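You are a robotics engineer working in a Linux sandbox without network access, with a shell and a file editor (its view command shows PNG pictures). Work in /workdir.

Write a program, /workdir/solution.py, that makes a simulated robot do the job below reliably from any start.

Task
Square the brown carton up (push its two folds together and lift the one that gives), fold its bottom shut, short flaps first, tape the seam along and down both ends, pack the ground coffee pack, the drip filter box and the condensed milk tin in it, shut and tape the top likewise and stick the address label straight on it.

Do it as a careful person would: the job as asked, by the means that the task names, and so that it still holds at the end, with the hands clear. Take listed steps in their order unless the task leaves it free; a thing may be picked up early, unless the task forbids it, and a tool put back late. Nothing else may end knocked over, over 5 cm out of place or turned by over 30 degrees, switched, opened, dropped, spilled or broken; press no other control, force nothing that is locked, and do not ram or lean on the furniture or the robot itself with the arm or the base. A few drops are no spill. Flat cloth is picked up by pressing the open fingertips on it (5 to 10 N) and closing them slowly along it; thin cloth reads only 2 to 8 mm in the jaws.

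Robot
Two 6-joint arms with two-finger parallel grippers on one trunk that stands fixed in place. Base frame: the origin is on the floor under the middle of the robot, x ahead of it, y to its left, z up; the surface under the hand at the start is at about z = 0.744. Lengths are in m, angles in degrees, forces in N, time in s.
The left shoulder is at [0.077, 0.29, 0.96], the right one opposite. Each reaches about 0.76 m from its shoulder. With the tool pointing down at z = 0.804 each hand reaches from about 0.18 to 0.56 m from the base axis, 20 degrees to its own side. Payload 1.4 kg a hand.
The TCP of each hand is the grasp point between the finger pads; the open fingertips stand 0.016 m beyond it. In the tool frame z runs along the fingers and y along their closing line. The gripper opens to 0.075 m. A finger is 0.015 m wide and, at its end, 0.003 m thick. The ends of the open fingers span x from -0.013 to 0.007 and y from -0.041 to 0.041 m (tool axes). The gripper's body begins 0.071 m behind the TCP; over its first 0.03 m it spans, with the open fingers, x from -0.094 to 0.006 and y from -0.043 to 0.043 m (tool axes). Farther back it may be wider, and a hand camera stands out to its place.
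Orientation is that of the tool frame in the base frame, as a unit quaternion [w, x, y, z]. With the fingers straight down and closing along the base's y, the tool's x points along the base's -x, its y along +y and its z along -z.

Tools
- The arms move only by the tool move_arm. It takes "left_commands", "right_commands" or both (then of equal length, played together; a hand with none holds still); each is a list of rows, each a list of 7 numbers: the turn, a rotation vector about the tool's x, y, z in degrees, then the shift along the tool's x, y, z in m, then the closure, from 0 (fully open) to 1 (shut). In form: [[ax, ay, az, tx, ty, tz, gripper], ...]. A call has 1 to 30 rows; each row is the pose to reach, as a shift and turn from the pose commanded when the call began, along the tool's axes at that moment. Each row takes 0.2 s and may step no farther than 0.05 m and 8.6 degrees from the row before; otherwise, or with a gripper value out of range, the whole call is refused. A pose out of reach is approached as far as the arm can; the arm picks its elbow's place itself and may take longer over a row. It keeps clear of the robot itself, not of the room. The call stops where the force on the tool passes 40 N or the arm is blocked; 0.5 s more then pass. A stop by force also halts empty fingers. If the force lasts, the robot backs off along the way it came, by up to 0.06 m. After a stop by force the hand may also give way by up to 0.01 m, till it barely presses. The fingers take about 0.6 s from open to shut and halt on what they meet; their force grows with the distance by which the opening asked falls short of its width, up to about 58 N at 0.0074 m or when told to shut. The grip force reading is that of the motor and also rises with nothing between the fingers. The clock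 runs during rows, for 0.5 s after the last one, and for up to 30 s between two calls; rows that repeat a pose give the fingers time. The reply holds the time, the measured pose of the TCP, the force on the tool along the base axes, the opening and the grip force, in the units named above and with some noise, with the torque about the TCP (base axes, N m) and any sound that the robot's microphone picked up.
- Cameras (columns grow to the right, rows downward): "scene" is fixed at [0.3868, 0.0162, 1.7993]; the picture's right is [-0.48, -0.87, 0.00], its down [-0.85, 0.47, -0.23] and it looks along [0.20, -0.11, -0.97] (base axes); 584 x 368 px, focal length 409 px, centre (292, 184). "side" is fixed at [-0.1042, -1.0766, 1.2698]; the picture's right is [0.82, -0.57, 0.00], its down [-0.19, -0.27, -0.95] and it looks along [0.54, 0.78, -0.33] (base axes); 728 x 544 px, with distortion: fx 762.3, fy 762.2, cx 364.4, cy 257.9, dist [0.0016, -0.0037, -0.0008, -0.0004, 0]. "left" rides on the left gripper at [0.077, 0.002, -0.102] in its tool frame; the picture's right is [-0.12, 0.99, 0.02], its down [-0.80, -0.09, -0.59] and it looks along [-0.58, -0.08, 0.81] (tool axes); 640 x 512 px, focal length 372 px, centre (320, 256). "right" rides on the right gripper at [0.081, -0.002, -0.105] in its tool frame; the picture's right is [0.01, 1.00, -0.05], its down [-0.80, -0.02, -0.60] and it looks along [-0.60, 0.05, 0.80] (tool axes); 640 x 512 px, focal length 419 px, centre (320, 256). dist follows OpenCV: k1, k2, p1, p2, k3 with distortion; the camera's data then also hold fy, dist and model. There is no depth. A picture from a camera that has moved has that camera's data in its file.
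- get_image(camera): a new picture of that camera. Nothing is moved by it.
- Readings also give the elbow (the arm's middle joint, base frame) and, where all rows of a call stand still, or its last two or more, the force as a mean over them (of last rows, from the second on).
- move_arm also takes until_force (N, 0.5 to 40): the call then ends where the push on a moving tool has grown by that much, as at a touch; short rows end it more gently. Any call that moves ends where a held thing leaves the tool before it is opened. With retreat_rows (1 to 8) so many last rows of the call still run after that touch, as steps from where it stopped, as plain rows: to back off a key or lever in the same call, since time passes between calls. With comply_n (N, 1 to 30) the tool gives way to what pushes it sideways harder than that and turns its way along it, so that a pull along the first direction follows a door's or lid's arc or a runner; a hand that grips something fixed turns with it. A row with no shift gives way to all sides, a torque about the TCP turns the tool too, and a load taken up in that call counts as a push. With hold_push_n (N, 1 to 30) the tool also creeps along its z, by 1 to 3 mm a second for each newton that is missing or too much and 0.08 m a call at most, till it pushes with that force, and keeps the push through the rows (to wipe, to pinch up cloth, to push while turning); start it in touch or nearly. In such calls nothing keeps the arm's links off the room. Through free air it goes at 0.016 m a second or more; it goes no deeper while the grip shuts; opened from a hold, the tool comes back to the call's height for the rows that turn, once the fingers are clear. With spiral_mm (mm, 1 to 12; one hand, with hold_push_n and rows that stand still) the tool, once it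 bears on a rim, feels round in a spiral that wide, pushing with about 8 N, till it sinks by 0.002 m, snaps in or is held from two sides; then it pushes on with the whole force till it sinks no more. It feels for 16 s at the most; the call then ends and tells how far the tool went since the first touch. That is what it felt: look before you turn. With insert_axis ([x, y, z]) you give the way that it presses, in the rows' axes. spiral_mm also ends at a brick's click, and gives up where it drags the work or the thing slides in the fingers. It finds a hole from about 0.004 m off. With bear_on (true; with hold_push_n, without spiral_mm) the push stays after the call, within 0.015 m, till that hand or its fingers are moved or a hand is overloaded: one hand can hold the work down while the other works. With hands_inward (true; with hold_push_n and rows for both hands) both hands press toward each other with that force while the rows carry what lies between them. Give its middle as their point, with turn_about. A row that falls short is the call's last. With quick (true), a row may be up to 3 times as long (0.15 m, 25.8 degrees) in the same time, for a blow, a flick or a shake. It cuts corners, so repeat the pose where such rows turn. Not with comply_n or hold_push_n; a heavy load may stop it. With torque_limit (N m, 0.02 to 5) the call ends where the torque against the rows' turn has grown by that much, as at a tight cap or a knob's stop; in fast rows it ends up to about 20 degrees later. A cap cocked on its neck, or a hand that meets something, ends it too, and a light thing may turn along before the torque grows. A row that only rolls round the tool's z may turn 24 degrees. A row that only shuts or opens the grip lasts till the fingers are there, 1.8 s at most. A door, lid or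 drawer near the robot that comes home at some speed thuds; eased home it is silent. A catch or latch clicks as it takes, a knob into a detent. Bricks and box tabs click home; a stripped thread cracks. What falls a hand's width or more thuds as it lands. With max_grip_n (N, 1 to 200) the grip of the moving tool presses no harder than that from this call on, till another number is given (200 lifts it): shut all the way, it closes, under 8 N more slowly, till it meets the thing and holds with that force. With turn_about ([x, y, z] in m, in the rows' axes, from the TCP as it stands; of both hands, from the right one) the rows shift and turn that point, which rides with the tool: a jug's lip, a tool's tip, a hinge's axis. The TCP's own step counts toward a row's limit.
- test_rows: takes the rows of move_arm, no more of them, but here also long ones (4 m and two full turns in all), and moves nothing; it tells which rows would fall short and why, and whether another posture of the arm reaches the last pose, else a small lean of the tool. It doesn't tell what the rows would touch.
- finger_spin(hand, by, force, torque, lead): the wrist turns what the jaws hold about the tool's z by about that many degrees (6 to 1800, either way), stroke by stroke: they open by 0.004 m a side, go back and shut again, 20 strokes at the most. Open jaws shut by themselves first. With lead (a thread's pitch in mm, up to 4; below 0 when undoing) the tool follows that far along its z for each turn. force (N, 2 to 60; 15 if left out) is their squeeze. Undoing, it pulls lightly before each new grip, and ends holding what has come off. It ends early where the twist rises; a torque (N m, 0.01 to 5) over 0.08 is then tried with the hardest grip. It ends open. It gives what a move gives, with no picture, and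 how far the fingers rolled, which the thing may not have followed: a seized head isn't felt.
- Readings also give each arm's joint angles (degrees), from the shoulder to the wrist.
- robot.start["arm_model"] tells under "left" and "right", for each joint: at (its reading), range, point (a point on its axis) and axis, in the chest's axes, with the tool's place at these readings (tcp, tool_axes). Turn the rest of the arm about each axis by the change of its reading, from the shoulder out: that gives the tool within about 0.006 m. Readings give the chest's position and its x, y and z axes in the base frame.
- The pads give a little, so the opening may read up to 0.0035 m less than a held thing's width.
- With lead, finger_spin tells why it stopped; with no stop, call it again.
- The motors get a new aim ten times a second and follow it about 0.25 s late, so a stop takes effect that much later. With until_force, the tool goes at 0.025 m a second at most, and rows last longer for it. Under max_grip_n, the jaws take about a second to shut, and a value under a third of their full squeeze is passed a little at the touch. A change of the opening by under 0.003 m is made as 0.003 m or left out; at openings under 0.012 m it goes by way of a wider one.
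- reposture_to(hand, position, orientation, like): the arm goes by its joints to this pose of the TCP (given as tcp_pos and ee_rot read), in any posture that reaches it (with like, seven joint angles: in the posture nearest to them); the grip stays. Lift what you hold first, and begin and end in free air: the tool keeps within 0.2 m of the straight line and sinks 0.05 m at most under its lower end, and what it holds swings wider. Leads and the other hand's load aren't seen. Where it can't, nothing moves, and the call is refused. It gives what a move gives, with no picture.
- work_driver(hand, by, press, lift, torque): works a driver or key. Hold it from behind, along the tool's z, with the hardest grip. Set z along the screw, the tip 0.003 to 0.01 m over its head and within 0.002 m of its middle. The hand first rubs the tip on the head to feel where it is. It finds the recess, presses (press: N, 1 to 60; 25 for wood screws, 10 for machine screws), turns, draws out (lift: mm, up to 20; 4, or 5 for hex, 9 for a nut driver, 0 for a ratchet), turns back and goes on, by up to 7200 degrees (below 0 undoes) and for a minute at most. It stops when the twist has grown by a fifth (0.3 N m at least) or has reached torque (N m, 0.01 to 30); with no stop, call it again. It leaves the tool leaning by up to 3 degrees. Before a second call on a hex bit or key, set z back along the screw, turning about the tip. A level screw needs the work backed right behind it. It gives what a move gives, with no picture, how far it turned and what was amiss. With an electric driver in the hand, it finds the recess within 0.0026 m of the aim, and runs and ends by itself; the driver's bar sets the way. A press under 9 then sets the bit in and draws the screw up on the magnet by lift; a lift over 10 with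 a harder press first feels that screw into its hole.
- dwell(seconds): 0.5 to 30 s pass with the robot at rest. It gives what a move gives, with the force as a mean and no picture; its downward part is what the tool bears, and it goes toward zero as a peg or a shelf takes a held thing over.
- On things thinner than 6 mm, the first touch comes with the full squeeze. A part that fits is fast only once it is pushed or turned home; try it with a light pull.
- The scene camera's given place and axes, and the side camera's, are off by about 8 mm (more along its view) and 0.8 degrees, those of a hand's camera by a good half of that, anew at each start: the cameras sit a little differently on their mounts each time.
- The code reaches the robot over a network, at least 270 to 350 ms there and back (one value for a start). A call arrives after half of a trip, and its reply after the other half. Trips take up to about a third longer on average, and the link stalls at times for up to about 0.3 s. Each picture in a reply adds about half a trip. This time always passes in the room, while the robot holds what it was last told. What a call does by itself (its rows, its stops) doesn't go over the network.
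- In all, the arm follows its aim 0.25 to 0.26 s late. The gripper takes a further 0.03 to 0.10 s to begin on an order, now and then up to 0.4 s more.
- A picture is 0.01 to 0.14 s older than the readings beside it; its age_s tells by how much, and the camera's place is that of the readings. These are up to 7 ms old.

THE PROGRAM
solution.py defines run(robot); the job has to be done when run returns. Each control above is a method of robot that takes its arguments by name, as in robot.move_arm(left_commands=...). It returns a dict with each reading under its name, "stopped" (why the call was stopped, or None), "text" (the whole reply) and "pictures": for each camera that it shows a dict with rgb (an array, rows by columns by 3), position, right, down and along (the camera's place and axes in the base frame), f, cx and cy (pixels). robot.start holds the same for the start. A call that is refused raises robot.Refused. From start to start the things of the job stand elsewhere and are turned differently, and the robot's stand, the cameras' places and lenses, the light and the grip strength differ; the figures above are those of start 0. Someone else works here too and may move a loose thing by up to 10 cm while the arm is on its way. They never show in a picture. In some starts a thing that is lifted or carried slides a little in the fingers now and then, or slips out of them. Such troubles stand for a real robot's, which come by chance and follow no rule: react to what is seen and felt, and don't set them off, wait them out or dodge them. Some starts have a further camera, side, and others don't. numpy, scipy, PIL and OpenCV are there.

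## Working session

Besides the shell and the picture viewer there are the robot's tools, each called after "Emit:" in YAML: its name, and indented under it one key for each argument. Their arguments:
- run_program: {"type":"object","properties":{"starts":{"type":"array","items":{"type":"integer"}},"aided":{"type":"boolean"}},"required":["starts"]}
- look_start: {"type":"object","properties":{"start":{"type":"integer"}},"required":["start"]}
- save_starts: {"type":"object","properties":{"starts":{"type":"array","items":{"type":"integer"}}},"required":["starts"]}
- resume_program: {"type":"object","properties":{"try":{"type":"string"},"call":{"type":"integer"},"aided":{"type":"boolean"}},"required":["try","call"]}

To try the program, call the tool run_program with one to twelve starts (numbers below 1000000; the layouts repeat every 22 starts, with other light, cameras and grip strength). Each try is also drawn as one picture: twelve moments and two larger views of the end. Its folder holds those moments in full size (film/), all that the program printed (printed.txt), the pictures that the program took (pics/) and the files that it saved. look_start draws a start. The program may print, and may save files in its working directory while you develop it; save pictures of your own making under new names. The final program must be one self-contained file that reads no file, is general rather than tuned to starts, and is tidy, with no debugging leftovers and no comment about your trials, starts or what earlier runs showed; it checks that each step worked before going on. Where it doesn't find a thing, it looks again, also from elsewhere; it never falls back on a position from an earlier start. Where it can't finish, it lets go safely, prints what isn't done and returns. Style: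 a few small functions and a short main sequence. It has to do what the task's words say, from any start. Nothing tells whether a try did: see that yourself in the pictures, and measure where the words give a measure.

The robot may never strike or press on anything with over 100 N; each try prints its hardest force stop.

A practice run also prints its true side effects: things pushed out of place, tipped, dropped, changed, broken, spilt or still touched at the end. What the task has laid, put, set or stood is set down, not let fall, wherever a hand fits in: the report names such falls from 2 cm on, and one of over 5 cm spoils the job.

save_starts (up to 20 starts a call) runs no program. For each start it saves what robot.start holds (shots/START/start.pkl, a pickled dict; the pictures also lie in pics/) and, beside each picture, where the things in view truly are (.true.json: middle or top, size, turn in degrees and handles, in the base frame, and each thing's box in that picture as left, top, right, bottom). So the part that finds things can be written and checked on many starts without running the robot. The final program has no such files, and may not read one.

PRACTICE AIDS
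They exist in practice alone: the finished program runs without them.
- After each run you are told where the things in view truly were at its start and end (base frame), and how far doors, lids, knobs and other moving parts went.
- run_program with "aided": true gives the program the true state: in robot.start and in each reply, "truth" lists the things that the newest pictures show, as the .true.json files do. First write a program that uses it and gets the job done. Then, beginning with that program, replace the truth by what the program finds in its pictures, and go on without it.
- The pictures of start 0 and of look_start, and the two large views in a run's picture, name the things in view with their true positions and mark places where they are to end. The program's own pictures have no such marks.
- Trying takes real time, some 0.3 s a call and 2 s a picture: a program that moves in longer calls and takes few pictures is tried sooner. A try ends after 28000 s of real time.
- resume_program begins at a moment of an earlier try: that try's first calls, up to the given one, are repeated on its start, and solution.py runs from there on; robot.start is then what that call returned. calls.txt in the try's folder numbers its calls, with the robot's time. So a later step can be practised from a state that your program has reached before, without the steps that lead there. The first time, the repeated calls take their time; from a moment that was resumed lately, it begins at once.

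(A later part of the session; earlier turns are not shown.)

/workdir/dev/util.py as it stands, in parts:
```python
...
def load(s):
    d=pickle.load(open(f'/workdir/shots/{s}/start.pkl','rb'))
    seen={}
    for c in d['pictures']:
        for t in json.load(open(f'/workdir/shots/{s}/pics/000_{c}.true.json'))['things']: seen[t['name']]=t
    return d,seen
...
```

```bash
cd /workdir && cat dev/b.sh dev/harness.py dev/exp.py dev/dry.py dev/show.sh dev/s5.py
```

```text
#!/bin/bash
# build dev/sol.py from src; with stdin text -> experiment solution.py
cd /workdir; cat src/*.py > dev/sol.py
if [ "$1" = x ]; then { echo "import sys; sys.path.insert(0,'/workdir/dev')"; echo "for m in ('sol','harness','exp'): sys.modules.pop(m,None)"; echo "from sol import *"; echo "from harness import *"; cat; } > solution.py; fi
"""dev only: logging proxy, checkpoints"""
import pickle,glob,os,sys,time,numpy as np,cv2
np.set_printoptions(precision=3,suppress=True,linewidth=200)
def I(v): return ','.join(str(int(round(x))) for x in v)
LOG=[None]
def log(*a):
    with open('log.txt','a') as f: print(*a,file=f)
class Proxy:
    def __init__(s,robot):
        s.r=robot; s.start=robot.start; s.Refused=robot.Refused; s.n=0; s.T={}; s.cell=None; s.tag='p'; s.gauge=None; s.seen={}
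        s.upd(robot.start)
    def upd(s,r):
        for t in r.get('truth',[]): s.T[t['name']]=t; s.seen[t['name']]=s.n
    def __getattr__(s,name):
        if name.startswith('__'): raise AttributeError(name)
        def f(**kw):
            s.save(s.n); s.n+=1; r=getattr(s.r,name)(**kw); s.upd(r)
            if name=='get_image':
                c=kw['camera']; p=r['pictures'][c]; fn=f'{s.n:03d}_{s.tag}_{c}'
                cv2.imwrite(fn+'.png',p['rgb'][...,::-1])
                pickle.dump(dict({k:v for k,v in p.items() if k!='rgb'},T=dict(s.T),cell=s.dump()),open(fn+'.pkl','wb'))
            else:
                L=[]
                for a in (s.cell.arms if s.cell else []):
                    h=a.side
                    if h+'_tcp_pos' in r:
                        a.note(r); e=''
                        if h+'_commands' in kw:
                            row=kw[h+'_commands'][-1]; from sol import turn,turn_of
                            e=f"d={I((a.reading.p-a.command(row[3:6]))*1000)}/{np.linalg.norm(turn_of((a.command.R@turn(row[:3])).T@a.reading.R)):.0f}"
                            if not r['stopped']:
                                with open('stiff.txt','a') as fh: print(a.sign,*a.joints(a.command@type(a.command)(row[3:6],turn(row[:3]))),*a.joints(a.reading),*a.force,*r.get(h+'_torque',[0,0,0]),file=fh)
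                        if e or name!="move_arm": L.append(f"{h[0]} {I(a.pose.p*1000)} {e} F={I(a.force)} g={a.gap*1000:.0f}")
                extra=[l for l in r['text'].split('\n') if l and not l.startswith(('time_s','left_','right_','chest','left joints allow','right joints allow','stops so far'))]
                log(f"#{s.n}",' | '.join(L),*[x[:90] for x in extra])
            return r
        return f
    def dump(s):
        c=s.cell
        if c is None: return None
        for o in (c,*c.arms): o.robot=None
        b=pickle.dumps(c)
        for o in (c,*c.arms): o.robot=s
        return b
    def save(s,name):
        os.makedirs('st',exist_ok=True); pickle.dump(dict(cell=s.dump(),n=s.n,T=s.T,gauge=s.gauge),open(f'st/state_{name}.pkl','wb'))
    def mark(s,name): s.save(name); s.save(s.n); log('MARK',name,s.n)
    def snap(s,tag,*cams):
        s.tag=tag
        for c in cams or ('side',):
            try: s.get_image(camera=c)
            except s.Refused: pass
        s.tag='p'; log('  ',tag,s.carton())
    def carton(s):
        T=s.T; c=T.get('brown carton')
        if c is None: return ''
        return f"[{I(np.array(c['centre'])*1000)} yaw {c['yaw']:.0f} tilt {c['tilt']}{'' if s.seen['brown carton']==s.n else ' old'}] "+' '.join(''.join(w[0] for w in k.split()[2:])+f"={t['now']:.0f}" for k,t in sorted(T.items()) if 'now' in t and abs(t['now'])>1 and s.seen.get(k)==s.n and 'back wall' not in k and not('right wall' in k and s.seen.get('brown carton left wall')==s.n))
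def begin(robot,state=None):
    import sol
    p=Proxy(robot)
    if state:
        run,name=state; d=pickle.load(open(sorted(glob.glob(f'/workdir/runs/{run}*/**/state_{name}.pkl',recursive=True))[-1],'rb'))
        p.cell=pickle.loads(d['cell']); p.n=d['n']; p.T={**d['T'],**p.T}; p.gauge=d['gauge']; p.seen={k:0 for k in p.T}
        for o in (p.cell,*p.cell.arms): o.robot=p
    else: p.cell=sol.Cell(p)
    return p,p.cell
def loadpic(f):
    import sol
    d=pickle.load(open(f,'rb')); d['rgb']=cv2.imread(f[:-4]+'.png')[...,::-1]; cell=pickle.loads(d['cell']); cam=f[:-4].split('_')[-1]
    class R:
        def get_image(s,camera): return {'pictures':{camera:d}}
    for o in (cell,*cell.arms): o.robot=R()
    return (sol.Picture(d) if cam=='side' else cell.look({'left':cell.left,'right':cell.right}.get(cam))),cell,d['T']
def flat_pose(p,c):
    import sol; from util import flat_truth
    t=p.T['brown carton']; return sol.level(*t['centre'][:2],c.table,t['yaw'])
def hold(p,arm,pose,force=(0,0,0),n=1):
    pass
from sol import *
def grip(beta,u=-0.2,w=0,f=1): b=np.radians(beta); return Pose([u,0.032,w],axes([np.sin(b),0,-np.cos(b)],-f*X))
def gun(P,d,l): l=np.radians(l); u=-np.cos(l)*Z-np.sin(l)*d; v=-d*np.cos(l)+Z*np.sin(l); return Pose(P,np.stack([u,v,np.cross(u,v)],1))

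HALF=np.array([0.1118,0.0505,0.0768]); FLAP=0.076
def resting(c,K,bottom=0.127):
    corners=box_corners((0,),(-bottom,0.127),(-HALF[2],HALF[2]))
    return K+(c.table-K(corners)[:,2].min())*Z
def clasp(arm,angle,lam=40,back=0.01):
    n=arm.sign*X; d=turn(-angle*X)@Y; l=np.radians(lam)
    return placing([-0.008,0,TIP],HALF[0]*n-back*d,axes(-n*np.cos(l)+d*np.sin(l),n))
def carry(c,K0,K1,bottom=0.127,F=7,log=print):
    path=[resting(c,K0.toward(K1,s),bottom)+min(s,1-s,0.1)*0.12*Z for s in np.linspace(0,1,11)]
    m,angle=max((min(a.margin(*[K@clasp(a,an) for K in path[::2]]) for a in c.arms),an) for an in range(-180,180,5))
    log('carry',m,angle)
    at=lambda a,K,out=0:K@Pose(out*a.sign*X)@clasp(a,angle)
    move({a:[OPEN,*a.swing(a.solve(at(a,path[0],0.035)+0.1*Z))] for a in c.arms})
    move({a:[at(a,path[0],0.03),at(a,path[0],0.015)] for a in c.arms},speed=0.1)
    press=lambda a,K:a.pressing(at(a,K),-F*a.sign*K.R[:,0])
    move({a:[at(a,path[0]),press(a,path[0])] for a in c.arms},speed=0.03)
    move({a:[press(a,K) for K in path[1:]] for a in c.arms},speed=0.08,spin=20)
    move({a:[at(a,path[-1]),at(a,path[-1],0.03)] for a in c.arms},speed=0.04)
    move({a:[at(a,path[-1],0.04)+0.05*Z] for a in c.arms})
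def tube_truth(p):
    T=p.T; f=np.array(T['brown carton']['centre']); b=np.array(T['brown carton back wall']['centre'])
    return (f+b)/2
def pinch(al,bend,f,x=0,depth=0.025):
    hinge=Pose([x,-0.0505,0.075],turn(bend*X))   # bend>0: inward ; f=+1 camera toward +x
    return hinge@Pose([0,-0.076+depth,0],axes(turn(-al*Z)@Y,f*X))

from scipy.spatial import ConvexHull
from functools import lru_cache
@lru_cache(None)
def hand_faces(gap): return [ConvexHull(s).equations for s in hand_solids(Pose(),gap)]
def clearance(arm,pose,gap,points,fingers=True):
    local=pose.inverse()(points)
    d=[(local@f[:,:3].T+f[:,3]).max(1).min() for f in hand_faces(gap)[0 if fingers else 2:]]
    _,places,dirs=arm.chain(arm.joints(pose)); places[5]-=0.075*arm.sign*dirs[4]
    for a,b in zip(places[2:],places[3:]):
        t=np.clip((points-a)@(b-a)/((b-a)@(b-a)),0,1)
        d.append(np.linalg.norm(points-a-t[:,None]*(b-a),axis=1).min()-0.038)
    return min(d)
def panel(pose,w,h,step=0.012):
    u,v=np.meshgrid(np.linspace(-w/2,w/2,int(w/step)+2),np.linspace(0,h,int(abs(h)/step)+2))
    return pose(np.c_[u.ravel(),0*u.ravel(),v.ravel()])
# hinge frames in the box frame B (origin middle of opening at long hinge height): y inward, z up
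HINGE={'front':level(0,-0.075,0,0),'right':level(0.11,0,-0.0035,90),'back':level(0,0.075,0,180),'left':level(-0.11,0,-0.0035,-90)}
def flap(B,name,a): return B@HINGE[name]@Pose(R=turn(-a*X))
def box_points(B,**angles):
    P=[panel(B@h,0.22 if k in('front','back') else 0.15,-0.17) for k,h in HINGE.items()]
    return np.concatenate(P+[panel(flap(B,k,a),0.216 if k in('front','back') else 0.144,0.076) for k,a in angles.items()])
def hand_points(arm,pose,gap):
    out=[]
    _,places,dirs=arm.chain(arm.joints(pose)); places[5]-=0.075*arm.sign*dirs[4]
    ball=0.038*np.array([unit(v) for v in box_corners(*[(-1,0,1)]*3) if v.any()])
    for a,b in zip(places[2:],places[3:]): out+=[x+ball for x in np.linspace(a,b,5)]
    for s in hand_solids(pose,gap): out+=[s[:,None]*t+s[None]*(1-t) for t in (0.25,0.5)]
    return np.concatenate([o.reshape(-1,3) for o in out])
"""runs solution.py against an ideal arm; reports reach problems"""
import sys,os,runpy,numpy as np
os.makedirs('/tmp/dry',exist_ok=True); os.chdir('/tmp/dry'); open('log.txt','w')
g=runpy.run_path('/workdir/solution.py'); import harness,sol
from sol import *
P=[]; ob=harness.begin
def begin(r,state=None):
    p,c=ob(r,state); P.append(p); p.dry=True; return p,c
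g['run'].__globals__['begin']=begin
class Fake:
    start={}
    class Refused(Exception): pass
    def get_image(s,camera): raise s.Refused()
    def dwell(s,**k): return s.move_arm()
    def move_arm(s,**kw):
        r=dict(stopped=None,text='')
        for a in P[0].cell.arms:
            rows=kw.get(a.side+'_commands')
            if rows:
                Q=np.array([a.joints(a.command@Pose(x[3:6],turn(x[:3]))) for x in rows]); m=np.minimum(Q-JOINT_LOW,JOINT_HIGH-Q)
                if m.min()<0.5: print('LIMIT call',P[0].n,a.side,'rows',np.where(m.min(1)<.5)[0][[0,-1]],'of',len(rows),'joint',np.where(m.min(0)<.5)[0])
                low=min(np.concatenate(hand_solids(a.true_pose(q),0.075*(1-x[6]))[2:])[:,2].min() for q,x in zip(Q,rows))-P[0].cell.table
                if low<0.005: print('LOW call',P[0].n,a.side,round(low,3))
            t=a.command@Pose(rows[-1][3:6],turn(rows[-1][:3])) if rows else a.command
            x=Rotation.from_matrix(t.R).as_quat()
            r.update({a.side+'_tcp_pos':t.p,a.side+'_ee_rot':[x[3],*x[:3]],a.side+'_wrist_force':[0,0,0],a.side+'_finger_gap':0.075*(1-rows[-1][6]) if rows else a.gap})
        return r
g['run'](Fake()); print('dry ok',P[0].n)
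#!/bin/bash
# show.sh cols width pats : log + montage of the newest run
cd /workdir; r=$(ls runs | tail -1); echo $r; cat runs/$r/log.txt; [ -n "$1" ] && python3 dev/mont.py $r "$@" >/dev/null
import sys; sys.path.insert(0,'/workdir/dev')
from sol import *; from exp import *; import pickle
np.set_printoptions(precision=3,suppress=True,linewidth=200)
def links(a,pose):
    _,P,D=a.chain(a.joints(pose)); mot=P[5]-0.075*a.sign*D[4]
    return dict(up=(P[1],P[2]),fore=(P[2],P[3]),w=(P[3],P[4]),mot=(P[4],mot),hand=(P[4],pose([-0.044,0,-0.08])))
def sd(s,t):
    A=np.linspace(*s,30);B=np.linspace(*t,30); return np.linalg.norm(A[:,None]-B,axis=2).min()
if __name__=='__main__':
  for n in (216,217,218,224,226,231):
    c=pickle.loads(pickle.load(open(f'/workdir/runs/044_start3/st/state_{n}.pkl','rb'))['cell']); L,R=c.arms
    a,b=links(L,L.pose),links(R,R.pose)
    print(n,sorted((round(sd(s,t)*1000),k,l) for k,s in a.items() for l,t in b.items())[:4])
```

```bash
cd /workdir && for r in 022 031 033 035 039 040 041 042 043 044 045; do echo "=== $r"; sed -n '5,200p' runs/${r}_start3/solution.py; done
```

```text
=== 022
def run(robot):
    p,c=begin(robot,('017',80)); C=flat_pose(p,c); L,R=c.arms
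    ex,ey=C.R[:,0],C.R[:,1]
    tip=np.array([-0.003,0,TIP]); b=R.aim
    def at(th,r,F=0):
        t=np.radians(th); P=C([0.11+r*np.cos(t)+0.004,0,0.0037+r*np.sin(t)])
        return R.pressing(placing(tip,P,b.R),-F*Z)
    R.go(at(88,.15,6),speed=0.03); L.go(L.aim+0.02*Z-0.03*ex,L.aim+0.15*Z-0.1*ex); c.park(L); log(p.carton())
    R.go(*[at(th,.15,4) for th in (95,105,115,125,135,146)],speed=0.05); log(p.carton())
    p.snap('a','side','right')
    R.go(*[at(th,.15,1) for th in (135,125,115,105,95,90)],speed=0.05); log(p.carton())
    R.go(R.aim+0.04*Z,speed=0.05); c.park(R); p.snap('b','side','scene'); p.mark('end')
=== 031
from exp import *
def run(robot):
    p,c=begin(robot,('023',97)); L,R=c.arms
    c.park()
    K0=resting(c,level(0.425,-0.037,0,-93)); K1=resting(c,level(0.42,-0.07,0,-55)@Pose(R=turn(-90*X)))
    P=K0@pinch(38,-18,-1,-0.01); P=Pose((K0@pinch(38,0,-1,-0.01)).p,P.R)
    L.fly(P@Pose(-0.07*Z)+0.06*Z,P@Pose(-0.07*Z)); L.go(P,speed=0.08); p.snap('a')
    L.go(SHUT,SHUT,max_grip_n=30); p.snap('b')
    path=[(resting(c,K0.toward(K1,s))+min(s,0.2)*0.1*Z)@pinch(38,-18*(1-s),-1,-0.01) for s in np.linspace(0,1,11)]
    log([round(L.margin(x)) for x in path])
    L.go(*path[1:6],speed=0.1,spin=25); p.snap('c')
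    L.go(*path[6:],speed=0.1,spin=25); p.snap('d')
    L.go(K1@pinch(38,0,-1,-0.01),speed=0.04); p.snap('e')
    L.go(OPEN,OPEN,L.aim@Pose(-0.07*Z)); c.park(L); p.snap('f','side'); p.mark('end')
=== 033
from exp import *
def run(robot):
    p,c=begin(robot,('031',112)); L,R=c.arms
    F=level(0.339,-0.091,c.table+0.177,-55); ex,ey=F.R[:,0],F.R[:,1]
    P=Pose(F([-0.05,0,0.052]),axes(-Z+0.6*ex,-ex))
    L.fly(P+0.08*Z,P+0.05*Z); L.go(P,SHUT,SHUT,speed=0.08,max_grip_n=40); p.mark('held')
    W=level(*F([0.11,0.04,-0.0035]),-55)
    Rm=axes(-Z-0.45*ex+0.45*ey,-ey); tip=[-.003,0,TIP]
    def at(a,r=0.06): return placing(tip,W(turn(-a*Y)@[0.004,0,r]),Rm)
    R.fly(at(-30)+0.05*Z,SHUT,at(-30)); now=-30
    for top in (0,15,45,0,90,20,110,30,135,30):
        R.go(*[at(a) for a in np.linspace(now,top,8)],speed=0.05); p.snap('a'); now=top
    p.mark('end')
=== 035
from exp import *
def run(robot):
    p,c=begin(robot,('033','held')); L,R=c.arms
    B=level(0.335,-0.094,c.table+0.179,-54)@Pose([0,0.076,0]); ex,ey=B.R[:,0],B.R[:,1]; tip=[-.003,0,TIP]
    pts=np.r_[box_points(B,front=0,back=0,left=0),hand_points(L,L.pose,0)]
    Rm=axes(-Z-0.45*ex+0.25*ey,ex)
    def at(a,r=0.06): return placing(tip,flap(B,'right',a)([np.interp(a,[40,85],[-0.04,0.012]),-0.004,r]),Rm)
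    log([(a,round(R.margin(at(a))),round(1000*clearance(R,at(a),0,pts))) for a in (-30,0,45,90,120,135,150)])
    R.fly(at(-30)+0.03*ex,SHUT,at(-30)); now=-30
    for top in (15,45,90,30,110,30,130,30,150,30):
        if not R.go(*[at(a) for a in np.linspace(now,top,8)],speed=0.05): break
        p.snap('a'); now=top
    p.dwell(seconds=10); p.snap('b')
    p.mark('end')
=== 039
from exp import *
def run(robot):
    p,c=begin(robot,('035','end')); L,R=c.arms
    B=level(0.336,-0.092,c.table+0.179,-55)@Pose([0.004,0.076,0]); ex,ey=B.R[:,0],B.R[:,1]; tip=[-.003,0,TIP]
    on=lambda name,u,i,z,Rm:placing(tip,(B@HINGE[name])([u,i,z]),Rm)
    Rr=axes(-Z-0.45*ex+0.35*ey,-ey)
    R.go(on('right',0.0,-0.03,0.04,Rr),on('right',0.0,-0.03,-0.012,Rr),on('right',0.0,-0.003,-0.012,Rr),speed=0.06)
    L.go(0.7,0.7,L.aim@Pose([0,0,-0.06]))
    Rl=axes(-Z+1.1*ex,-ex); at=lambda i,z:on('left',0,i,z,Rl)
    L.fly(at(-0.04,0.11),SHUT,at(-0.04,0.06),at(-0.015,0.06))
    move({L:[at(0.062,0.058),at(0.065,0.03),at(0.035,0.003)],R:[on('right',0.0,0.007,-0.012,Rr)]*2+[on('right',0.0,-0.005,-0.012,Rr)]},speed=0.05); p.snap('a')
    Rb=axes(-Z-0.55*ex+0.4*ey,-ey); s=np.sign(Rb[:,1]@-ex)
    both=placing([-0.003,s*0.04,TIP],B([-0.05,-0.003,-0.003]),Rb)
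    log(clearance(R,both,0.075,hand_points(L,L.pose,0)),clearance(R,both,0.075,box_points(B,front=0,back=0)))
    R.go(on('right',0,-0.03,0,Rr),on('right',0.0,-0.02,0.07,Rr),OPEN,both+0.1*Z+0.03*ex); R.go(both+0.02*Z,both,speed=0.05); p.snap('b'); p.mark('both')
    def hold(a,out=0): return flap(B,'back',a)@Pose([0.093,0,0.058],axes([-1,0,-0.45],-Z))@Pose([0,0,-out])
    log([round(L.margin(hold(a))) for a in (0,40,75)],[round(clearance(R,both,0.075,hand_points(L,hold(a),0)),3) for a in (0,40)])
    L.go(at(-0.03,0.06),0.4,hold(0,0.06)); p.snap('c'); L.go(hold(0),speed=0.08); L.go(SHUT,SHUT,max_grip_n=200)
    roll=lambda a,b:[hold(x) for x in np.linspace(a,b,6)]
    L.go(*roll(0,42),speed=0.05); p.snap('d')
    R.go(both@Pose([0,0,-0.1]),speed=0.08); R.go(SHUT,on('right',0.0,-0.02,0.07,Rr))
    L.go(*roll(42,80),speed=0.05); p.snap('d'); L.go(*roll(80,40),speed=0.05)
    at=lambda i,z:on('front',0.0,i,z,axes(-Z+0.7*ey,-ey))
    R.fly(at(-0.04,0.1),at(-0.04,0.058)); p.mark('back')
    R.go(at(0.062,0.056),speed=0.05); p.snap('e'); R.go(at(0.068,0.03),at(0.05,0.003),speed=0.05); p.snap('e')
    R.go(at(0.0,0.09)); L.go(0.7,0.7,hold(40,0.07)); p.snap('f')
    p.mark('end')
=== 040
from exp import *
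def run(robot):
    p,c=begin(robot,('039','end')); L,R=c.arms
    B=level(0.345,-0.094,c.table+0.179,-53)@Pose([0.003,0.076,0]); ex,ey=B.R[:,0],B.R[:,1]; tip=[-.003,0,TIP]
    G0=level(0.5,-0.448,c.table+0.029,-31)@Pose([0.141,-0.05,0]); H=grip(25,-0.2,-0.004); P=G0@H
    R.go(R.aim+[0.05,-0.2,-0.03]); R.fly(P+0.1*Z,OPEN,P+0.03*Z)
    def hold(a,out=0): return flap(B,'front',a)@Pose([-0.097,0,0.055],axes([1,0,-0.45],-Z))@Pose([0,0,-out])
    L.go(0.4,hold(0,0.06)); L.go(hold(0),speed=0.08); L.go(SHUT,SHUT)
    roll=lambda a,b:[hold(x) for x in np.linspace(a,b,6)]
    L.go(*roll(0,45),speed=0.05); p.snap('a'); L.go(*roll(45,80),speed=0.05); p.snap('a'); L.go(*roll(80,40),speed=0.05); L.go(0.7,0.7,hold(40,0.06)); p.snap('a')
    R.go(P,speed=0.05); R.settle(P); R.go(SHUT,SHUT,max_grip_n=200); H=G0.inverse()@R.pose
    G1=level(0.46,-0.45,c.table+0.029,-90)@Pose([0.141,-0.05,0])
    R.go(R.aim+0.05*Z,G1@H+0.05*Z,speed=0.1); R.go(G1@H,speed=0.04); R.go(OPEN,OPEN,R.aim+0.1*Z)
    H=grip(22,-0.2,-0.004,-1); P=G1@H
    R.fly(P+0.1*Z,P+0.03*Z); R.go(P,speed=0.05); R.go(SHUT,SHUT); H=G1.inverse()@R.pose; H.p[1]=0.032; c.H=H
    R.load=(5.0,H.inverse()([-0.1,0.05,0])); R.go(P+0.15*Z,speed=0.1); p.mark('gun')
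    t=p.T['brown carton']; B=level(*t['centre'][:2],c.table+0.179,t['yaw'])@Pose([0.002,0.076,0]); ex=B.R[:,0]
    at=lambda x,z:placing(tip,B([x,0,z]),axes(-Z+0.8*ex,-ex))
    L.go(OPEN,at(-0.13,0.09),at(-0.04,0.075)); L.go(at(-0.04,0.006),L.pressing(at(-0.04,0.006),-20*Z),speed=0.05); p.snap('b'); p.mark('press')
    L.go(L.aim+0.04*ex,speed=0.03); p.snap('c'); L.go(L.aim-0.08*ex,speed=0.03); p.snap('c')
    p.mark('end')
=== 041
from exp import *
def run(robot):
    p,c=begin(robot,('040','gun')); L,R=c.arms; tip=[-.003,0,TIP]
    R.go(R.aim+[0.05,-0.1,0])
    B=level(0.342,-0.101,c.table+0.179,-53)@Pose([0.002,0.085,0]); ex=B.R[:,0]
    at=lambda x,z:placing(tip,B([x,0,z]),axes(-Z+0.8*ex,-ex))
    L.go(OPEN,at(-0.13,0.09),at(-0.04,0.078)); p.snap('a','left'); L.go(at(-0.04,0.004),L.pressing(at(-0.04,0.004),-15*Z),speed=0.05); p.snap('b','side','left'); p.mark('press')
    L.go(L.aim+0.03*ex,speed=0.03); p.snap('c'); L.go(L.aim-0.06*ex,speed=0.03); p.snap('c')
    p.mark('end')
=== 042
from exp import *
def run(robot):
    p,c=begin(robot,('041',195)); L,R=c.arms; H=c.H; ro=H.inverse().p
    B=level(0.342,-0.100,c.table+0.181,-53)@Pose([0,0.075,0]); ex=B.R[:,0]; R.load=(6.3,R.load[1])
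    def at(x,z,l,F=0*Z): return R.pressing(gun(B([x,0,z]),-ex,l)@H,F,ro)
    def rep(tag,*cams):
        p.snap(tag,*cams); g=p.T['red tape gun']; G=R.pose@H.inverse()
        log('   roller',I(B.inverse()(G.p)*1000),'gun err',I((g['centre']-G([-0.141,0.05,0]))@B.R*1000),[k for k in p.T if 'tape' in k and k!='red tape gun'])
    R.fly(at(0.2,0.0,15),at(0.15,-0.05,15)); rep('a')
    R.go(at(0.1243,-0.05,15),at(0.1243,-0.05,15,-5*ex),speed=0.04); rep('b'); p.mark('wall')
    R.go(at(0.1243,-0.01,15,-5*ex+Z),speed=0.03); rep('c')
    arc=[at(0.1118+0.0125*np.cos(a),0.0125*np.sin(a),15,-5*(np.cos(a)*ex+np.sin(a)*Z)) for a in np.radians([0,30,60,90])]
    R.go(*arc,speed=0.03); rep('d')
    R.go(at(0.07,0.0125,5,-6*Z-ex),speed=0.03); rep('e')
    R.go(at(0.07,0.06,5),speed=0.03); rep('f')
    p.mark('end')
=== 043
from exp import *
def run(robot):
    p,c=begin(robot,('042',205)); L,R=c.arms; H=c.H; ro=H.inverse().p
    B=level(0.342,-0.100,c.table+0.181,-53)@Pose([0,0.075,0]); ex,ey=B.R[:,0],B.R[:,1]
    def at(x,z,l,F=0*Z): return R.pressing(gun(B([x,0,z]),-ex,l)@H,F,ro)
    def rep(tag,*cams):
        p.snap(tag,*cams); g=p.T['red tape gun']; G=R.pose@H.inverse()
        log('   roller',I(B.inverse()(G.p)*1000),'gun err',I((g['centre']-G([-0.141,0.05,0]))@B.R*1000),[k for k in p.T if 'tape' in k and k!='red tape gun'])
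    R.go(at(0.02,0.0125,3,-5*Z),speed=0.03)
    L.go(L.pose+0.01*Z,speed=0.04); rep('a')
    V=Pose(B([-0.13,0.17,0.03]),axes(0.3*ex-0.25*ey-Z,-0.5*ex+ey)); log(L.margin(V))
    L.go(L.pose+0.04*Z+0.1*ey-0.05*ex); L.fly(V)
    R.go(at(-0.04,0.0125,25,-3*Z),at(-0.095,0.0125,55,-2*Z),speed=0.04,spin=15); rep('b','side','left'); p.mark('edge')
    arc=[at(-0.1118-0.0125*np.sin(a),0.0125*np.cos(a),62,1.0*(np.sin(a)*ex-np.cos(a)*Z)) for a in np.radians([0,30,60,90])]
    R.go(*arc,at(-0.1243,-0.025,62,ex),speed=0.03); rep('c','left')
    R.go(at(-0.1243,-0.06,62,ex),speed=0.03); rep('d','side','left'); p.mark('down')
    for l in (40,20):
        R.go(at(-0.1243,-0.06,l,ex),speed=0.04,spin=15); rep('e','left')
    R.go(at(-0.19,-0.04,30),speed=0.04,spin=15); rep('f','left')
    p.mark('end')
=== 044
from exp import *
def run(robot):
    p,c=begin(robot,('043',210)); L,R=c.arms; H=c.H=Pose([0.004,0.006,0])@c.H; ro=H.inverse().p
    B=level(0.342,-0.100,c.table+0.181,-53)@Pose([0,0.075,0]); ex,ey=B.R[:,0],B.R[:,1]; tip=[-.003,0,TIP]
    def at(x,z,l,F=0*Z): return R.pressing(gun(B([x,0,z]),-ex,l)@H,F,ro)
    def rep(tag,*cams):
        p.snap(tag,*cams); g=p.T['red tape gun']; G=R.pose@H.inverse()
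        log('   roller',I(B.inverse()(G.p)*1000),'gun err',I((g['centre']-G([-0.141,0.05,0]))@B.R*1000))
    R.go(at(0.02,0.0125,10,-8*Z),at(0.01,0.0125,30,-8*Z),speed=0.05,spin=20)
    R.go(at(-0.02,0.0125,40,-7*Z),speed=0.04,spin=20); rep('a')
    R.go(at(-0.02,0.025,45),at(-0.07,0.025,50),at(-0.07,0.0125,60,-6*Z),speed=0.06,spin=20); rep('b')
    R.go(at(-0.1,0.0125,62,-6*Z),speed=0.04)
    V=placing(tip,B([0.0,0.05,0]),axes(0.5*ex-0.35*ey-Z,ey)); log(L.margin(V),[clearance(L,V,0,hand_points(R,at(-0.124,z,l),0.02)) for z,l in ((0,62),(-0.06,62),(-0.06,25))])
    L.go(SHUT,V+0.04*Z+0.04*ey,V+0.02*Z); L.go(V,L.pressing(V,-15*Z),speed=0.05); rep('c'); p.mark('edge')
    arc=[at(-0.1118-0.0125*np.sin(a),0.0125*np.cos(a),62,1.0*(np.sin(a)*ex-np.cos(a)*Z)) for a in np.radians([0,45,90])]
    R.go(*arc,at(-0.1243,-0.012,62,ex),speed=0.04); rep('d')
    R.go(at(-0.1243,-0.012,62,6*ex),speed=0.04); rep('e')
    R.go(at(-0.1243,-0.06,62,6*ex),speed=0.03); rep('f'); p.mark('down')
    R.go(at(-0.13,-0.06,62),at(-0.135,-0.06,40),speed=0.04,spin=15)
    R.go(at(-0.135,-0.08,40),speed=0.04); R.go(at(-0.135,-0.10,40),speed=0.04); R.go(at(-0.135,-0.12,40),speed=0.04); rep('g')
    R.go(at(-0.19,-0.08,40),speed=0.04,spin=15)
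    V2=Pose(B([-0.15,0.13,-0.02]),axes(0.1*ex-0.25*ey-Z,-ex+ey))
    L.go(V+0.02*Z,V+0.04*Z+0.1*ey,V2); rep('h','left','scene')
    p.mark('end')
=== 045
from exp import *
def run(robot):
    p,c=begin(robot,('043','end')); L,R=c.arms; H=Pose([0.004,0.006,0])@c.H; tip=[-.003,0,TIP]
    G1=level(0.46,-0.48,c.table+0.029,-90)@Pose([0.141,-0.05,0])
    R.go(R.aim+0.1*Z); R.fly(G1@H+0.3*Z,G1@H+0.04*Z); R.go(G1@H,speed=0.04); R.load=(0,0*Z); R.go(G1@H,OPEN,OPEN,G1@H+0.15*Z); p.mark('free')
    B=level(0.354,-0.115,c.table,-52)@Pose([0,0.075,0]); ex,ey=B.R[:,0],B.R[:,1]
    Rs={L:axes(0.8*ex-0.6*Z,-ex),R:axes(-0.75*ex+0.55*ey-0.36*Z,-ey-0.8*Z)}
    def at(a,y,z,out=0,F=0): return a.pressing(placing(tip,B([a.sign*(0.1118+0.004+out),y,z]),Rs[a]),-F*a.sign*ex)
    log([[round(a.margin(at(a,0,z,0,F))) for z in (0.095,0.14) for F in (0,6)] for a in c.arms])
    L.go(L.aim+0.05*Z)
    move({a:[SHUT,*a.swing(a.solve(at(a,0,0.15,0.04)))] for a in c.arms})
    move({a:[at(a,0,0.095,0.03)] for a in c.arms},speed=0.1)
    move({a:[at(a,0,0.095),at(a,0,0.095,0,6)] for a in c.arms},speed=0.03); p.snap('a'); p.mark('sq')
    move({a:[at(a,0,0.12,0,6)] for a in c.arms},speed=0.03); p.snap('a')
    move({a:[at(a,0,0.145,0,6)] for a in c.arms},speed=0.03); p.snap('a')
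    p.dwell(seconds=3); p.snap('a')
    p.mark('end')
```

View /workdir/start0/pics/000_side.png

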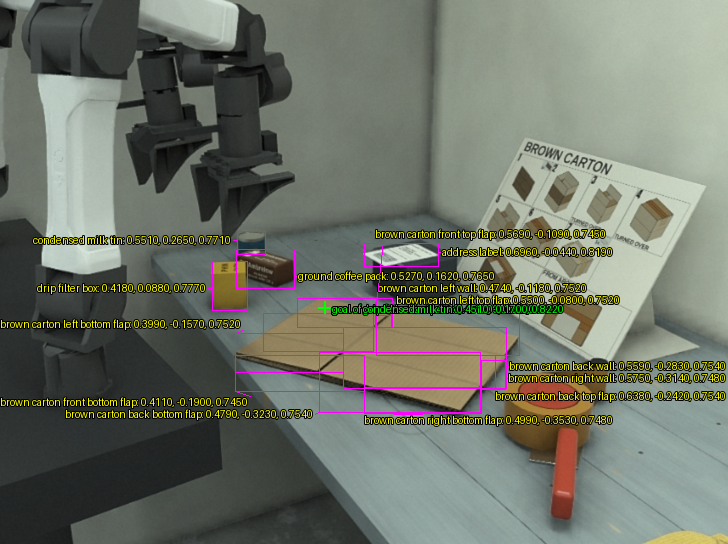

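View /workdir/pics/all_ortho.png

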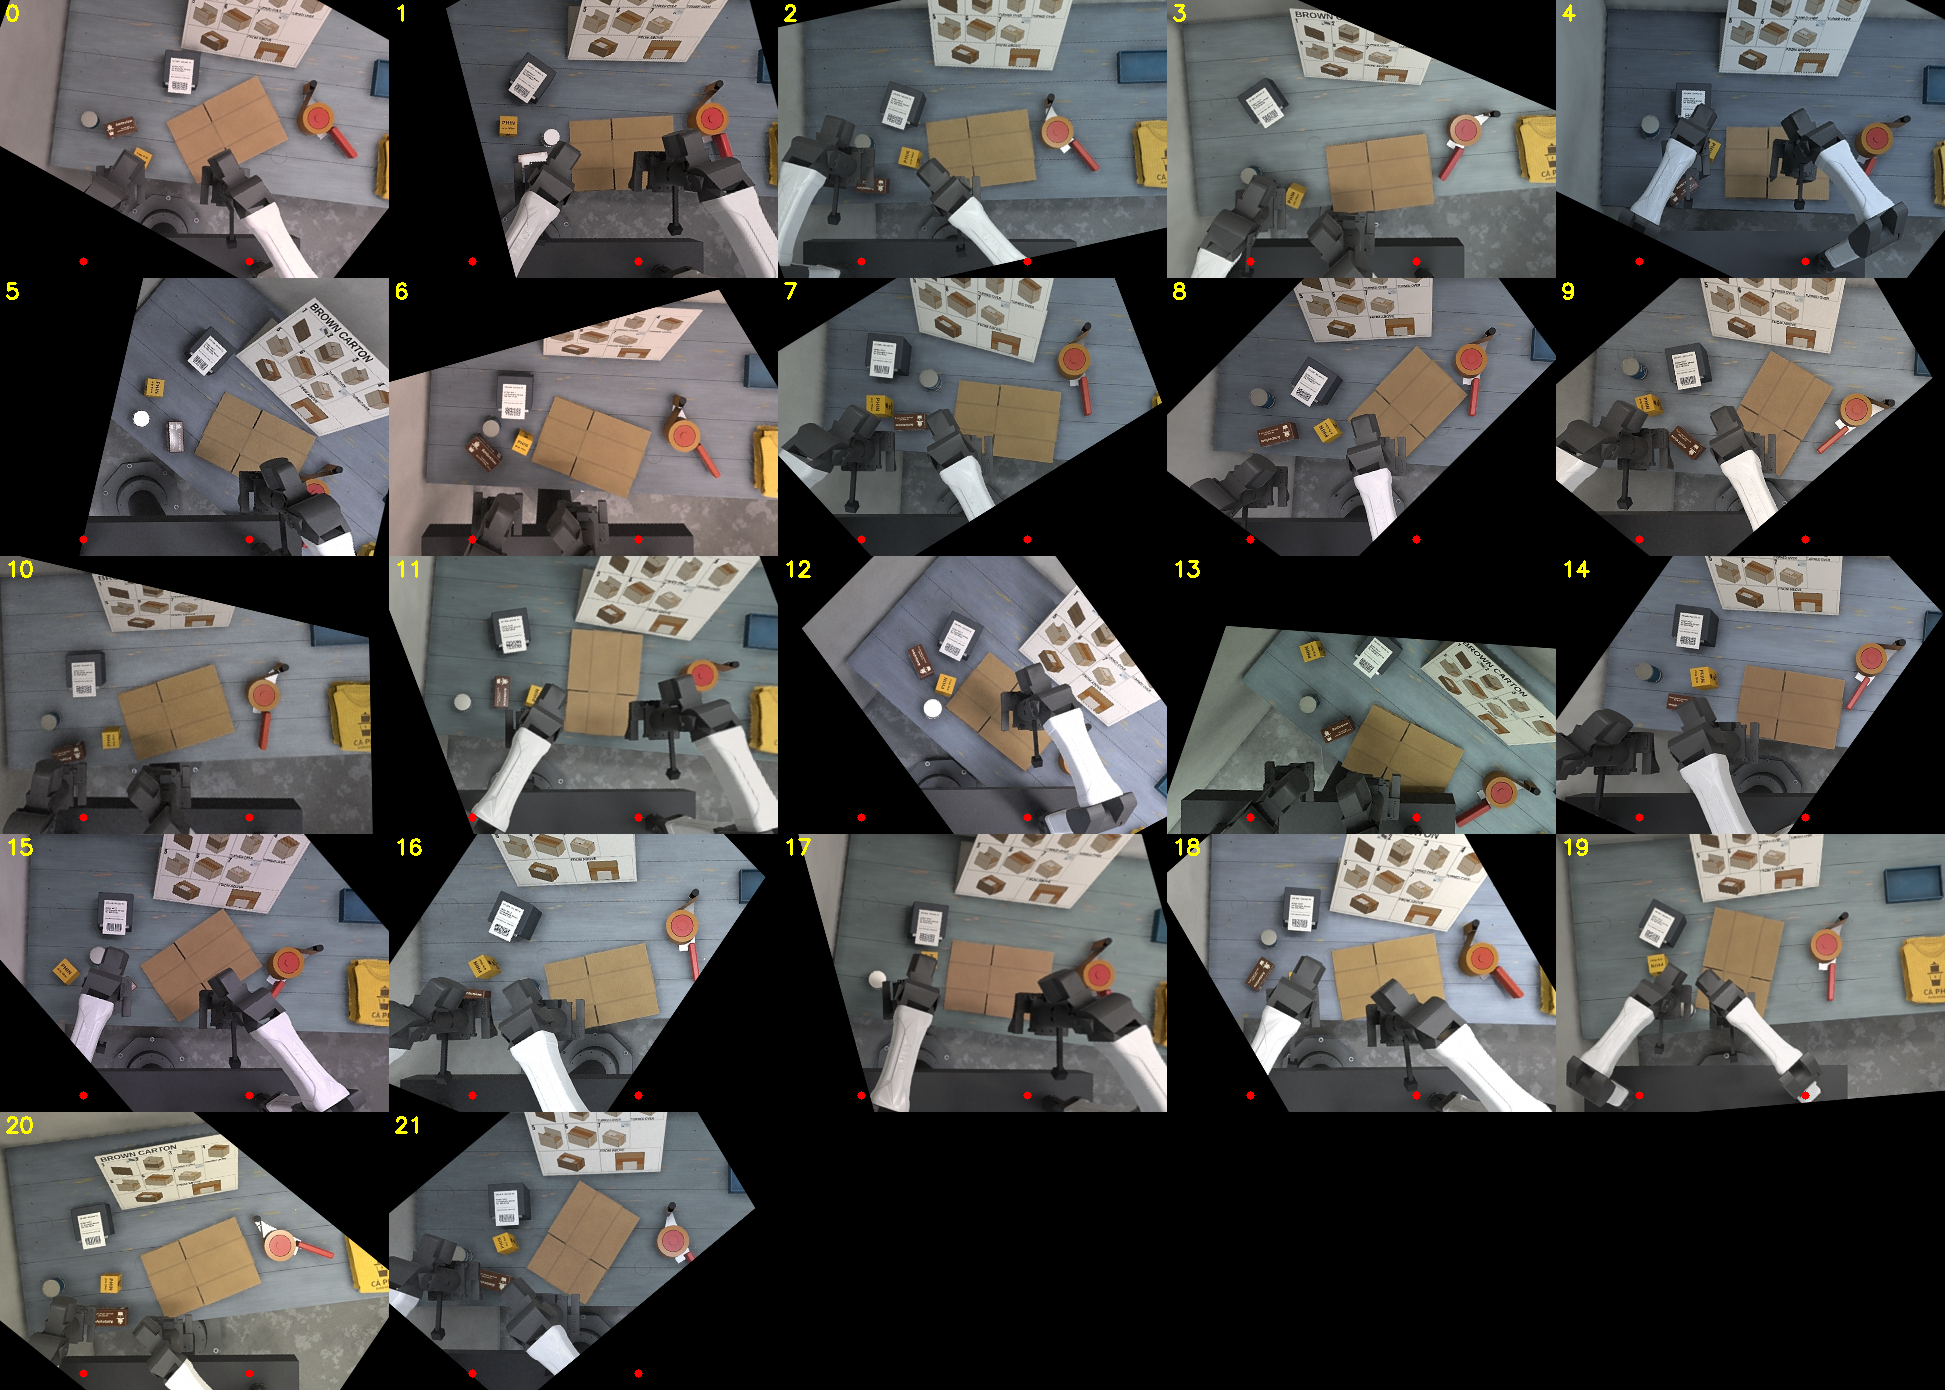

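Emit:
save_starts:
  starts: [25,47,27]

```text
shots/25: start.pkl, pics/000_scene.true.json, pics/000_right.true.json, pics/000_left.true.json, pics/000_side.true.json
shots/47: start.pkl, pics/000_scene.true.json, pics/000_right.true.json, pics/000_left.true.json, pics/000_side.true.json
shots/27: start.pkl, pics/000_scene.true.json, pics/000_right.true.json, pics/000_left.true.json, pics/000_side.true.json
```

```bash
cd /workdir && cat dev/util.py | head -40; python3 - <<'E'
import json,glob
for s in (3,25,47,5,27):
    T={}
    for f in glob.glob(f'shots/{s}/pics/*.true.json'):
        d=json.load(open(f)); d=d if isinstance(d,list) else d.get('things',d)
        for t in d: T[t['name']]=t
    print(s,[(k[:14],t.get('centre') or t.get('top'),t.get('yaw'),t.get('size')) for k,t in sorted(T.items()) if 'flap' not in k and 'wall' not in k])
E
tail -3 runs/045_start3/calls.txt; ls -l --time-style=full-iso runs/040_start3/st | sed -n '2p;$p'; grep -E '^ *(174|196)\b' runs/040_start3/calls.txt | cut -c1-100
```

```text
import pickle, json, numpy as np, cv2
def load(s):
    d=pickle.load(open(f'/workdir/shots/{s}/start.pkl','rb'))
    seen={}
    for c in d['pictures']:
        for t in json.load(open(f'/workdir/shots/{s}/pics/000_{c}.true.json'))['things']: seen[t['name']]=t
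    return d,seen
def proj(p,P):
    D=np.asarray(P,float)-np.array(p['position'])
    z=D@np.array(p['along'])
    return np.stack([p['cx']+p['f']*(D@np.array(p['right']))/z, p['cy']+p.get('fy',p['f'])*(D@np.array(p['down']))/z],-1)
def ortho(p,z,x0=0.0,x1=1.0,y0=-0.8,y1=0.6,res=0.003):
    xs=np.arange(x1,x0,-res); ys=np.arange(y1,y0,-res)
    X,Y=np.meshgrid(xs,ys,indexing='ij')
    uv=proj(p,np.stack([X,Y,np.full_like(X,z)],-1)).astype(np.float32)
    return cv2.remap(p['rgb'],uv[...,0],uv[...,1],cv2.INTER_LINEAR)
def rect(p,c,yaw,half=(0.2,0.12),res=0.0005,grid=0.02,ex=None,ey=None):
    """top view about c: image right = u (yaw), image up = v"""
    a=np.radians(yaw); u=np.array([np.cos(a),np.sin(a),0]); v=np.array([-np.sin(a),np.cos(a),0])
    if ex is not None: u,v=ex,ey
    us=np.arange(-half[0],half[0],res); vs=np.arange(half[1],-half[1],-res)
    U,V=np.meshgrid(us,vs)
    uv=proj(p,np.asarray(c)+U[...,None]*u+V[...,None]*v).astype(np.float32)
    im=cv2.remap(p['rgb'],uv[...,0],uv[...,1],cv2.INTER_CUBIC)[...,::-1].copy()
    if grid:
        for i in range(-30,31):
            for j in range(-30,31):
                cv2.circle(im,(int((i*grid+half[0])/res),int((half[1]-j*grid)/res)),3 if i%5==0 and j%5==0 else 1,(0,255,0),-1)
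    return im
def pk(run,pat):
    import glob
    return pickle.load(open(sorted(glob.glob(f'/workdir/runs/{run}*/{pat}.pkl'))[-1],'rb'))
def flat_truth(T):
    c=T['brown carton']; return np.array([*c['centre'][:2],c['foot_top_z'][0]]),c['yaw']
def flat_truth(T):
    c=T['brown carton inside']; a=np.radians(c['yaw'])
    if 'brown carton' in T: return np.array([*T['brown carton']['centre'][:2],T['brown carton']['foot_top_z'][0]]),c['yaw']
    return np.array(c['top'])+[-0.0445*np.sin(a),0.0445*np.cos(a),-0.078],c['yaw']
3 [('address label', [0.615, 0.224, 0.824], -56.0, [0.076, 0.114, 0.0]), ('brown carton', [0.365, -0.091, 0.751], -83.0, [0.22, 0.101, 0.004]), ('brown carton i', [0.32, -0.096, 0.827], -83.0, [0.208, 0.138]), ('condensed milk', [0.382, 0.287, 0.777], -39.0, [0.056, 0.056, 0.057]), ('drip filter bo', [0.309, 0.133, 0.784], -24.0, [0.056, 0.056, 0.07]), ('ground coffee ', [0.311, 0.262, 0.77], -73.0, [0.12, 0.059, 0.041])]
25 [('address label', [0.615, 0.224, 0.824], -56.0, [0.076, 0.114, 0.0]), ('brown carton', [0.365, -0.091, 0.751], -83.0, [0.22, 0.101, 0.004]), ('brown carton i', [0.32, -0.096, 0.827], -83.0, [0.208, 0.138]), ('condensed milk', [0.382, 0.287, 0.777], -39.0, [0.056, 0.056, 0.057]), ('drip filter bo', [0.309, 0.133, 0.784], -24.0, [0.056, 0.056, 0.07]), ('ground coffee ', [0.311, 0.262, 0.77], -73.0, [0.12, 0.059, 0.041])]
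47 [('address label', [0.615, 0.224, 0.824], -56.0, [0.076, 0.114, 0.0]), ('brown carton', [0.365, -0.091, 0.751], -83.0, [0.22, 0.101, 0.004]), ('brown carton i', [0.32, -0.096, 0.827], -83.0, [0.208, 0.138]), ('condensed milk', [0.382, 0.287, 0.777], -39.0, [0.056, 0.056, 0.057]), ('drip filter bo', [0.309, 0.133, 0.784], -24.0, [0.056, 0.056, 0.07]), ('ground coffee ', [0.311, 0.262, 0.77], -73.0, [0.12, 0.059, 0.041])]
5 [('address label', [0.707, -0.139, 0.823], -133.0, [0.076, 0.114, 0.0]), ('brown carton i', [0.392, -0.244, 0.826], -117.0, [0.208, 0.138]), ('condensed milk', [0.497, 0.081, 0.775], -158.0, [0.054, 0.054, 0.055]), ('drip filter bo', [0.602, 0.035, 0.783], 174.0, [0.056, 0.056, 0.07]), ('ground coffee ', [0.433, -0.04, 0.77], -178.0, [0.11, 0.053, 0.045]), ('red tape gun', [0.196, -0.513, 0.777], -16.0, [0.307, 0.125, 0.058])]
27 [('address label', [0.707, -0.139, 0.823], -133.0, [0.076, 0.114, 0.0]), ('brown carton i', [0.392, -0.244, 0.826], -117.0, [0.208, 0.138]), ('condensed milk', [0.497, 0.081, 0.775], -158.0, [0.054, 0.054, 0.055]), ('drip filter bo', [0.602, 0.035, 0.783], 174.0, [0.056, 0.056, 0.07]), ('ground coffee ', [0.433, -0.04, 0.77], -178.0, [0.11, 0.053, 0.045]), ('red tape gun', [0.196, -0.513, 0.777], -16.0, [0.307, 0.125, 0.058])]
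238 483.5 s get_image
239 487.4 s dwell
240 487.8 s get_image
-rw-r--r-- 1 agent agent 6885 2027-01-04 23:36:47.137407296 +0000 state_164.pkl
-rw-r--r-- 1 agent agent 7105 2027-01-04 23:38:01.566767022 +0000 state_press.pkl
174 363.5 s move_arm
```

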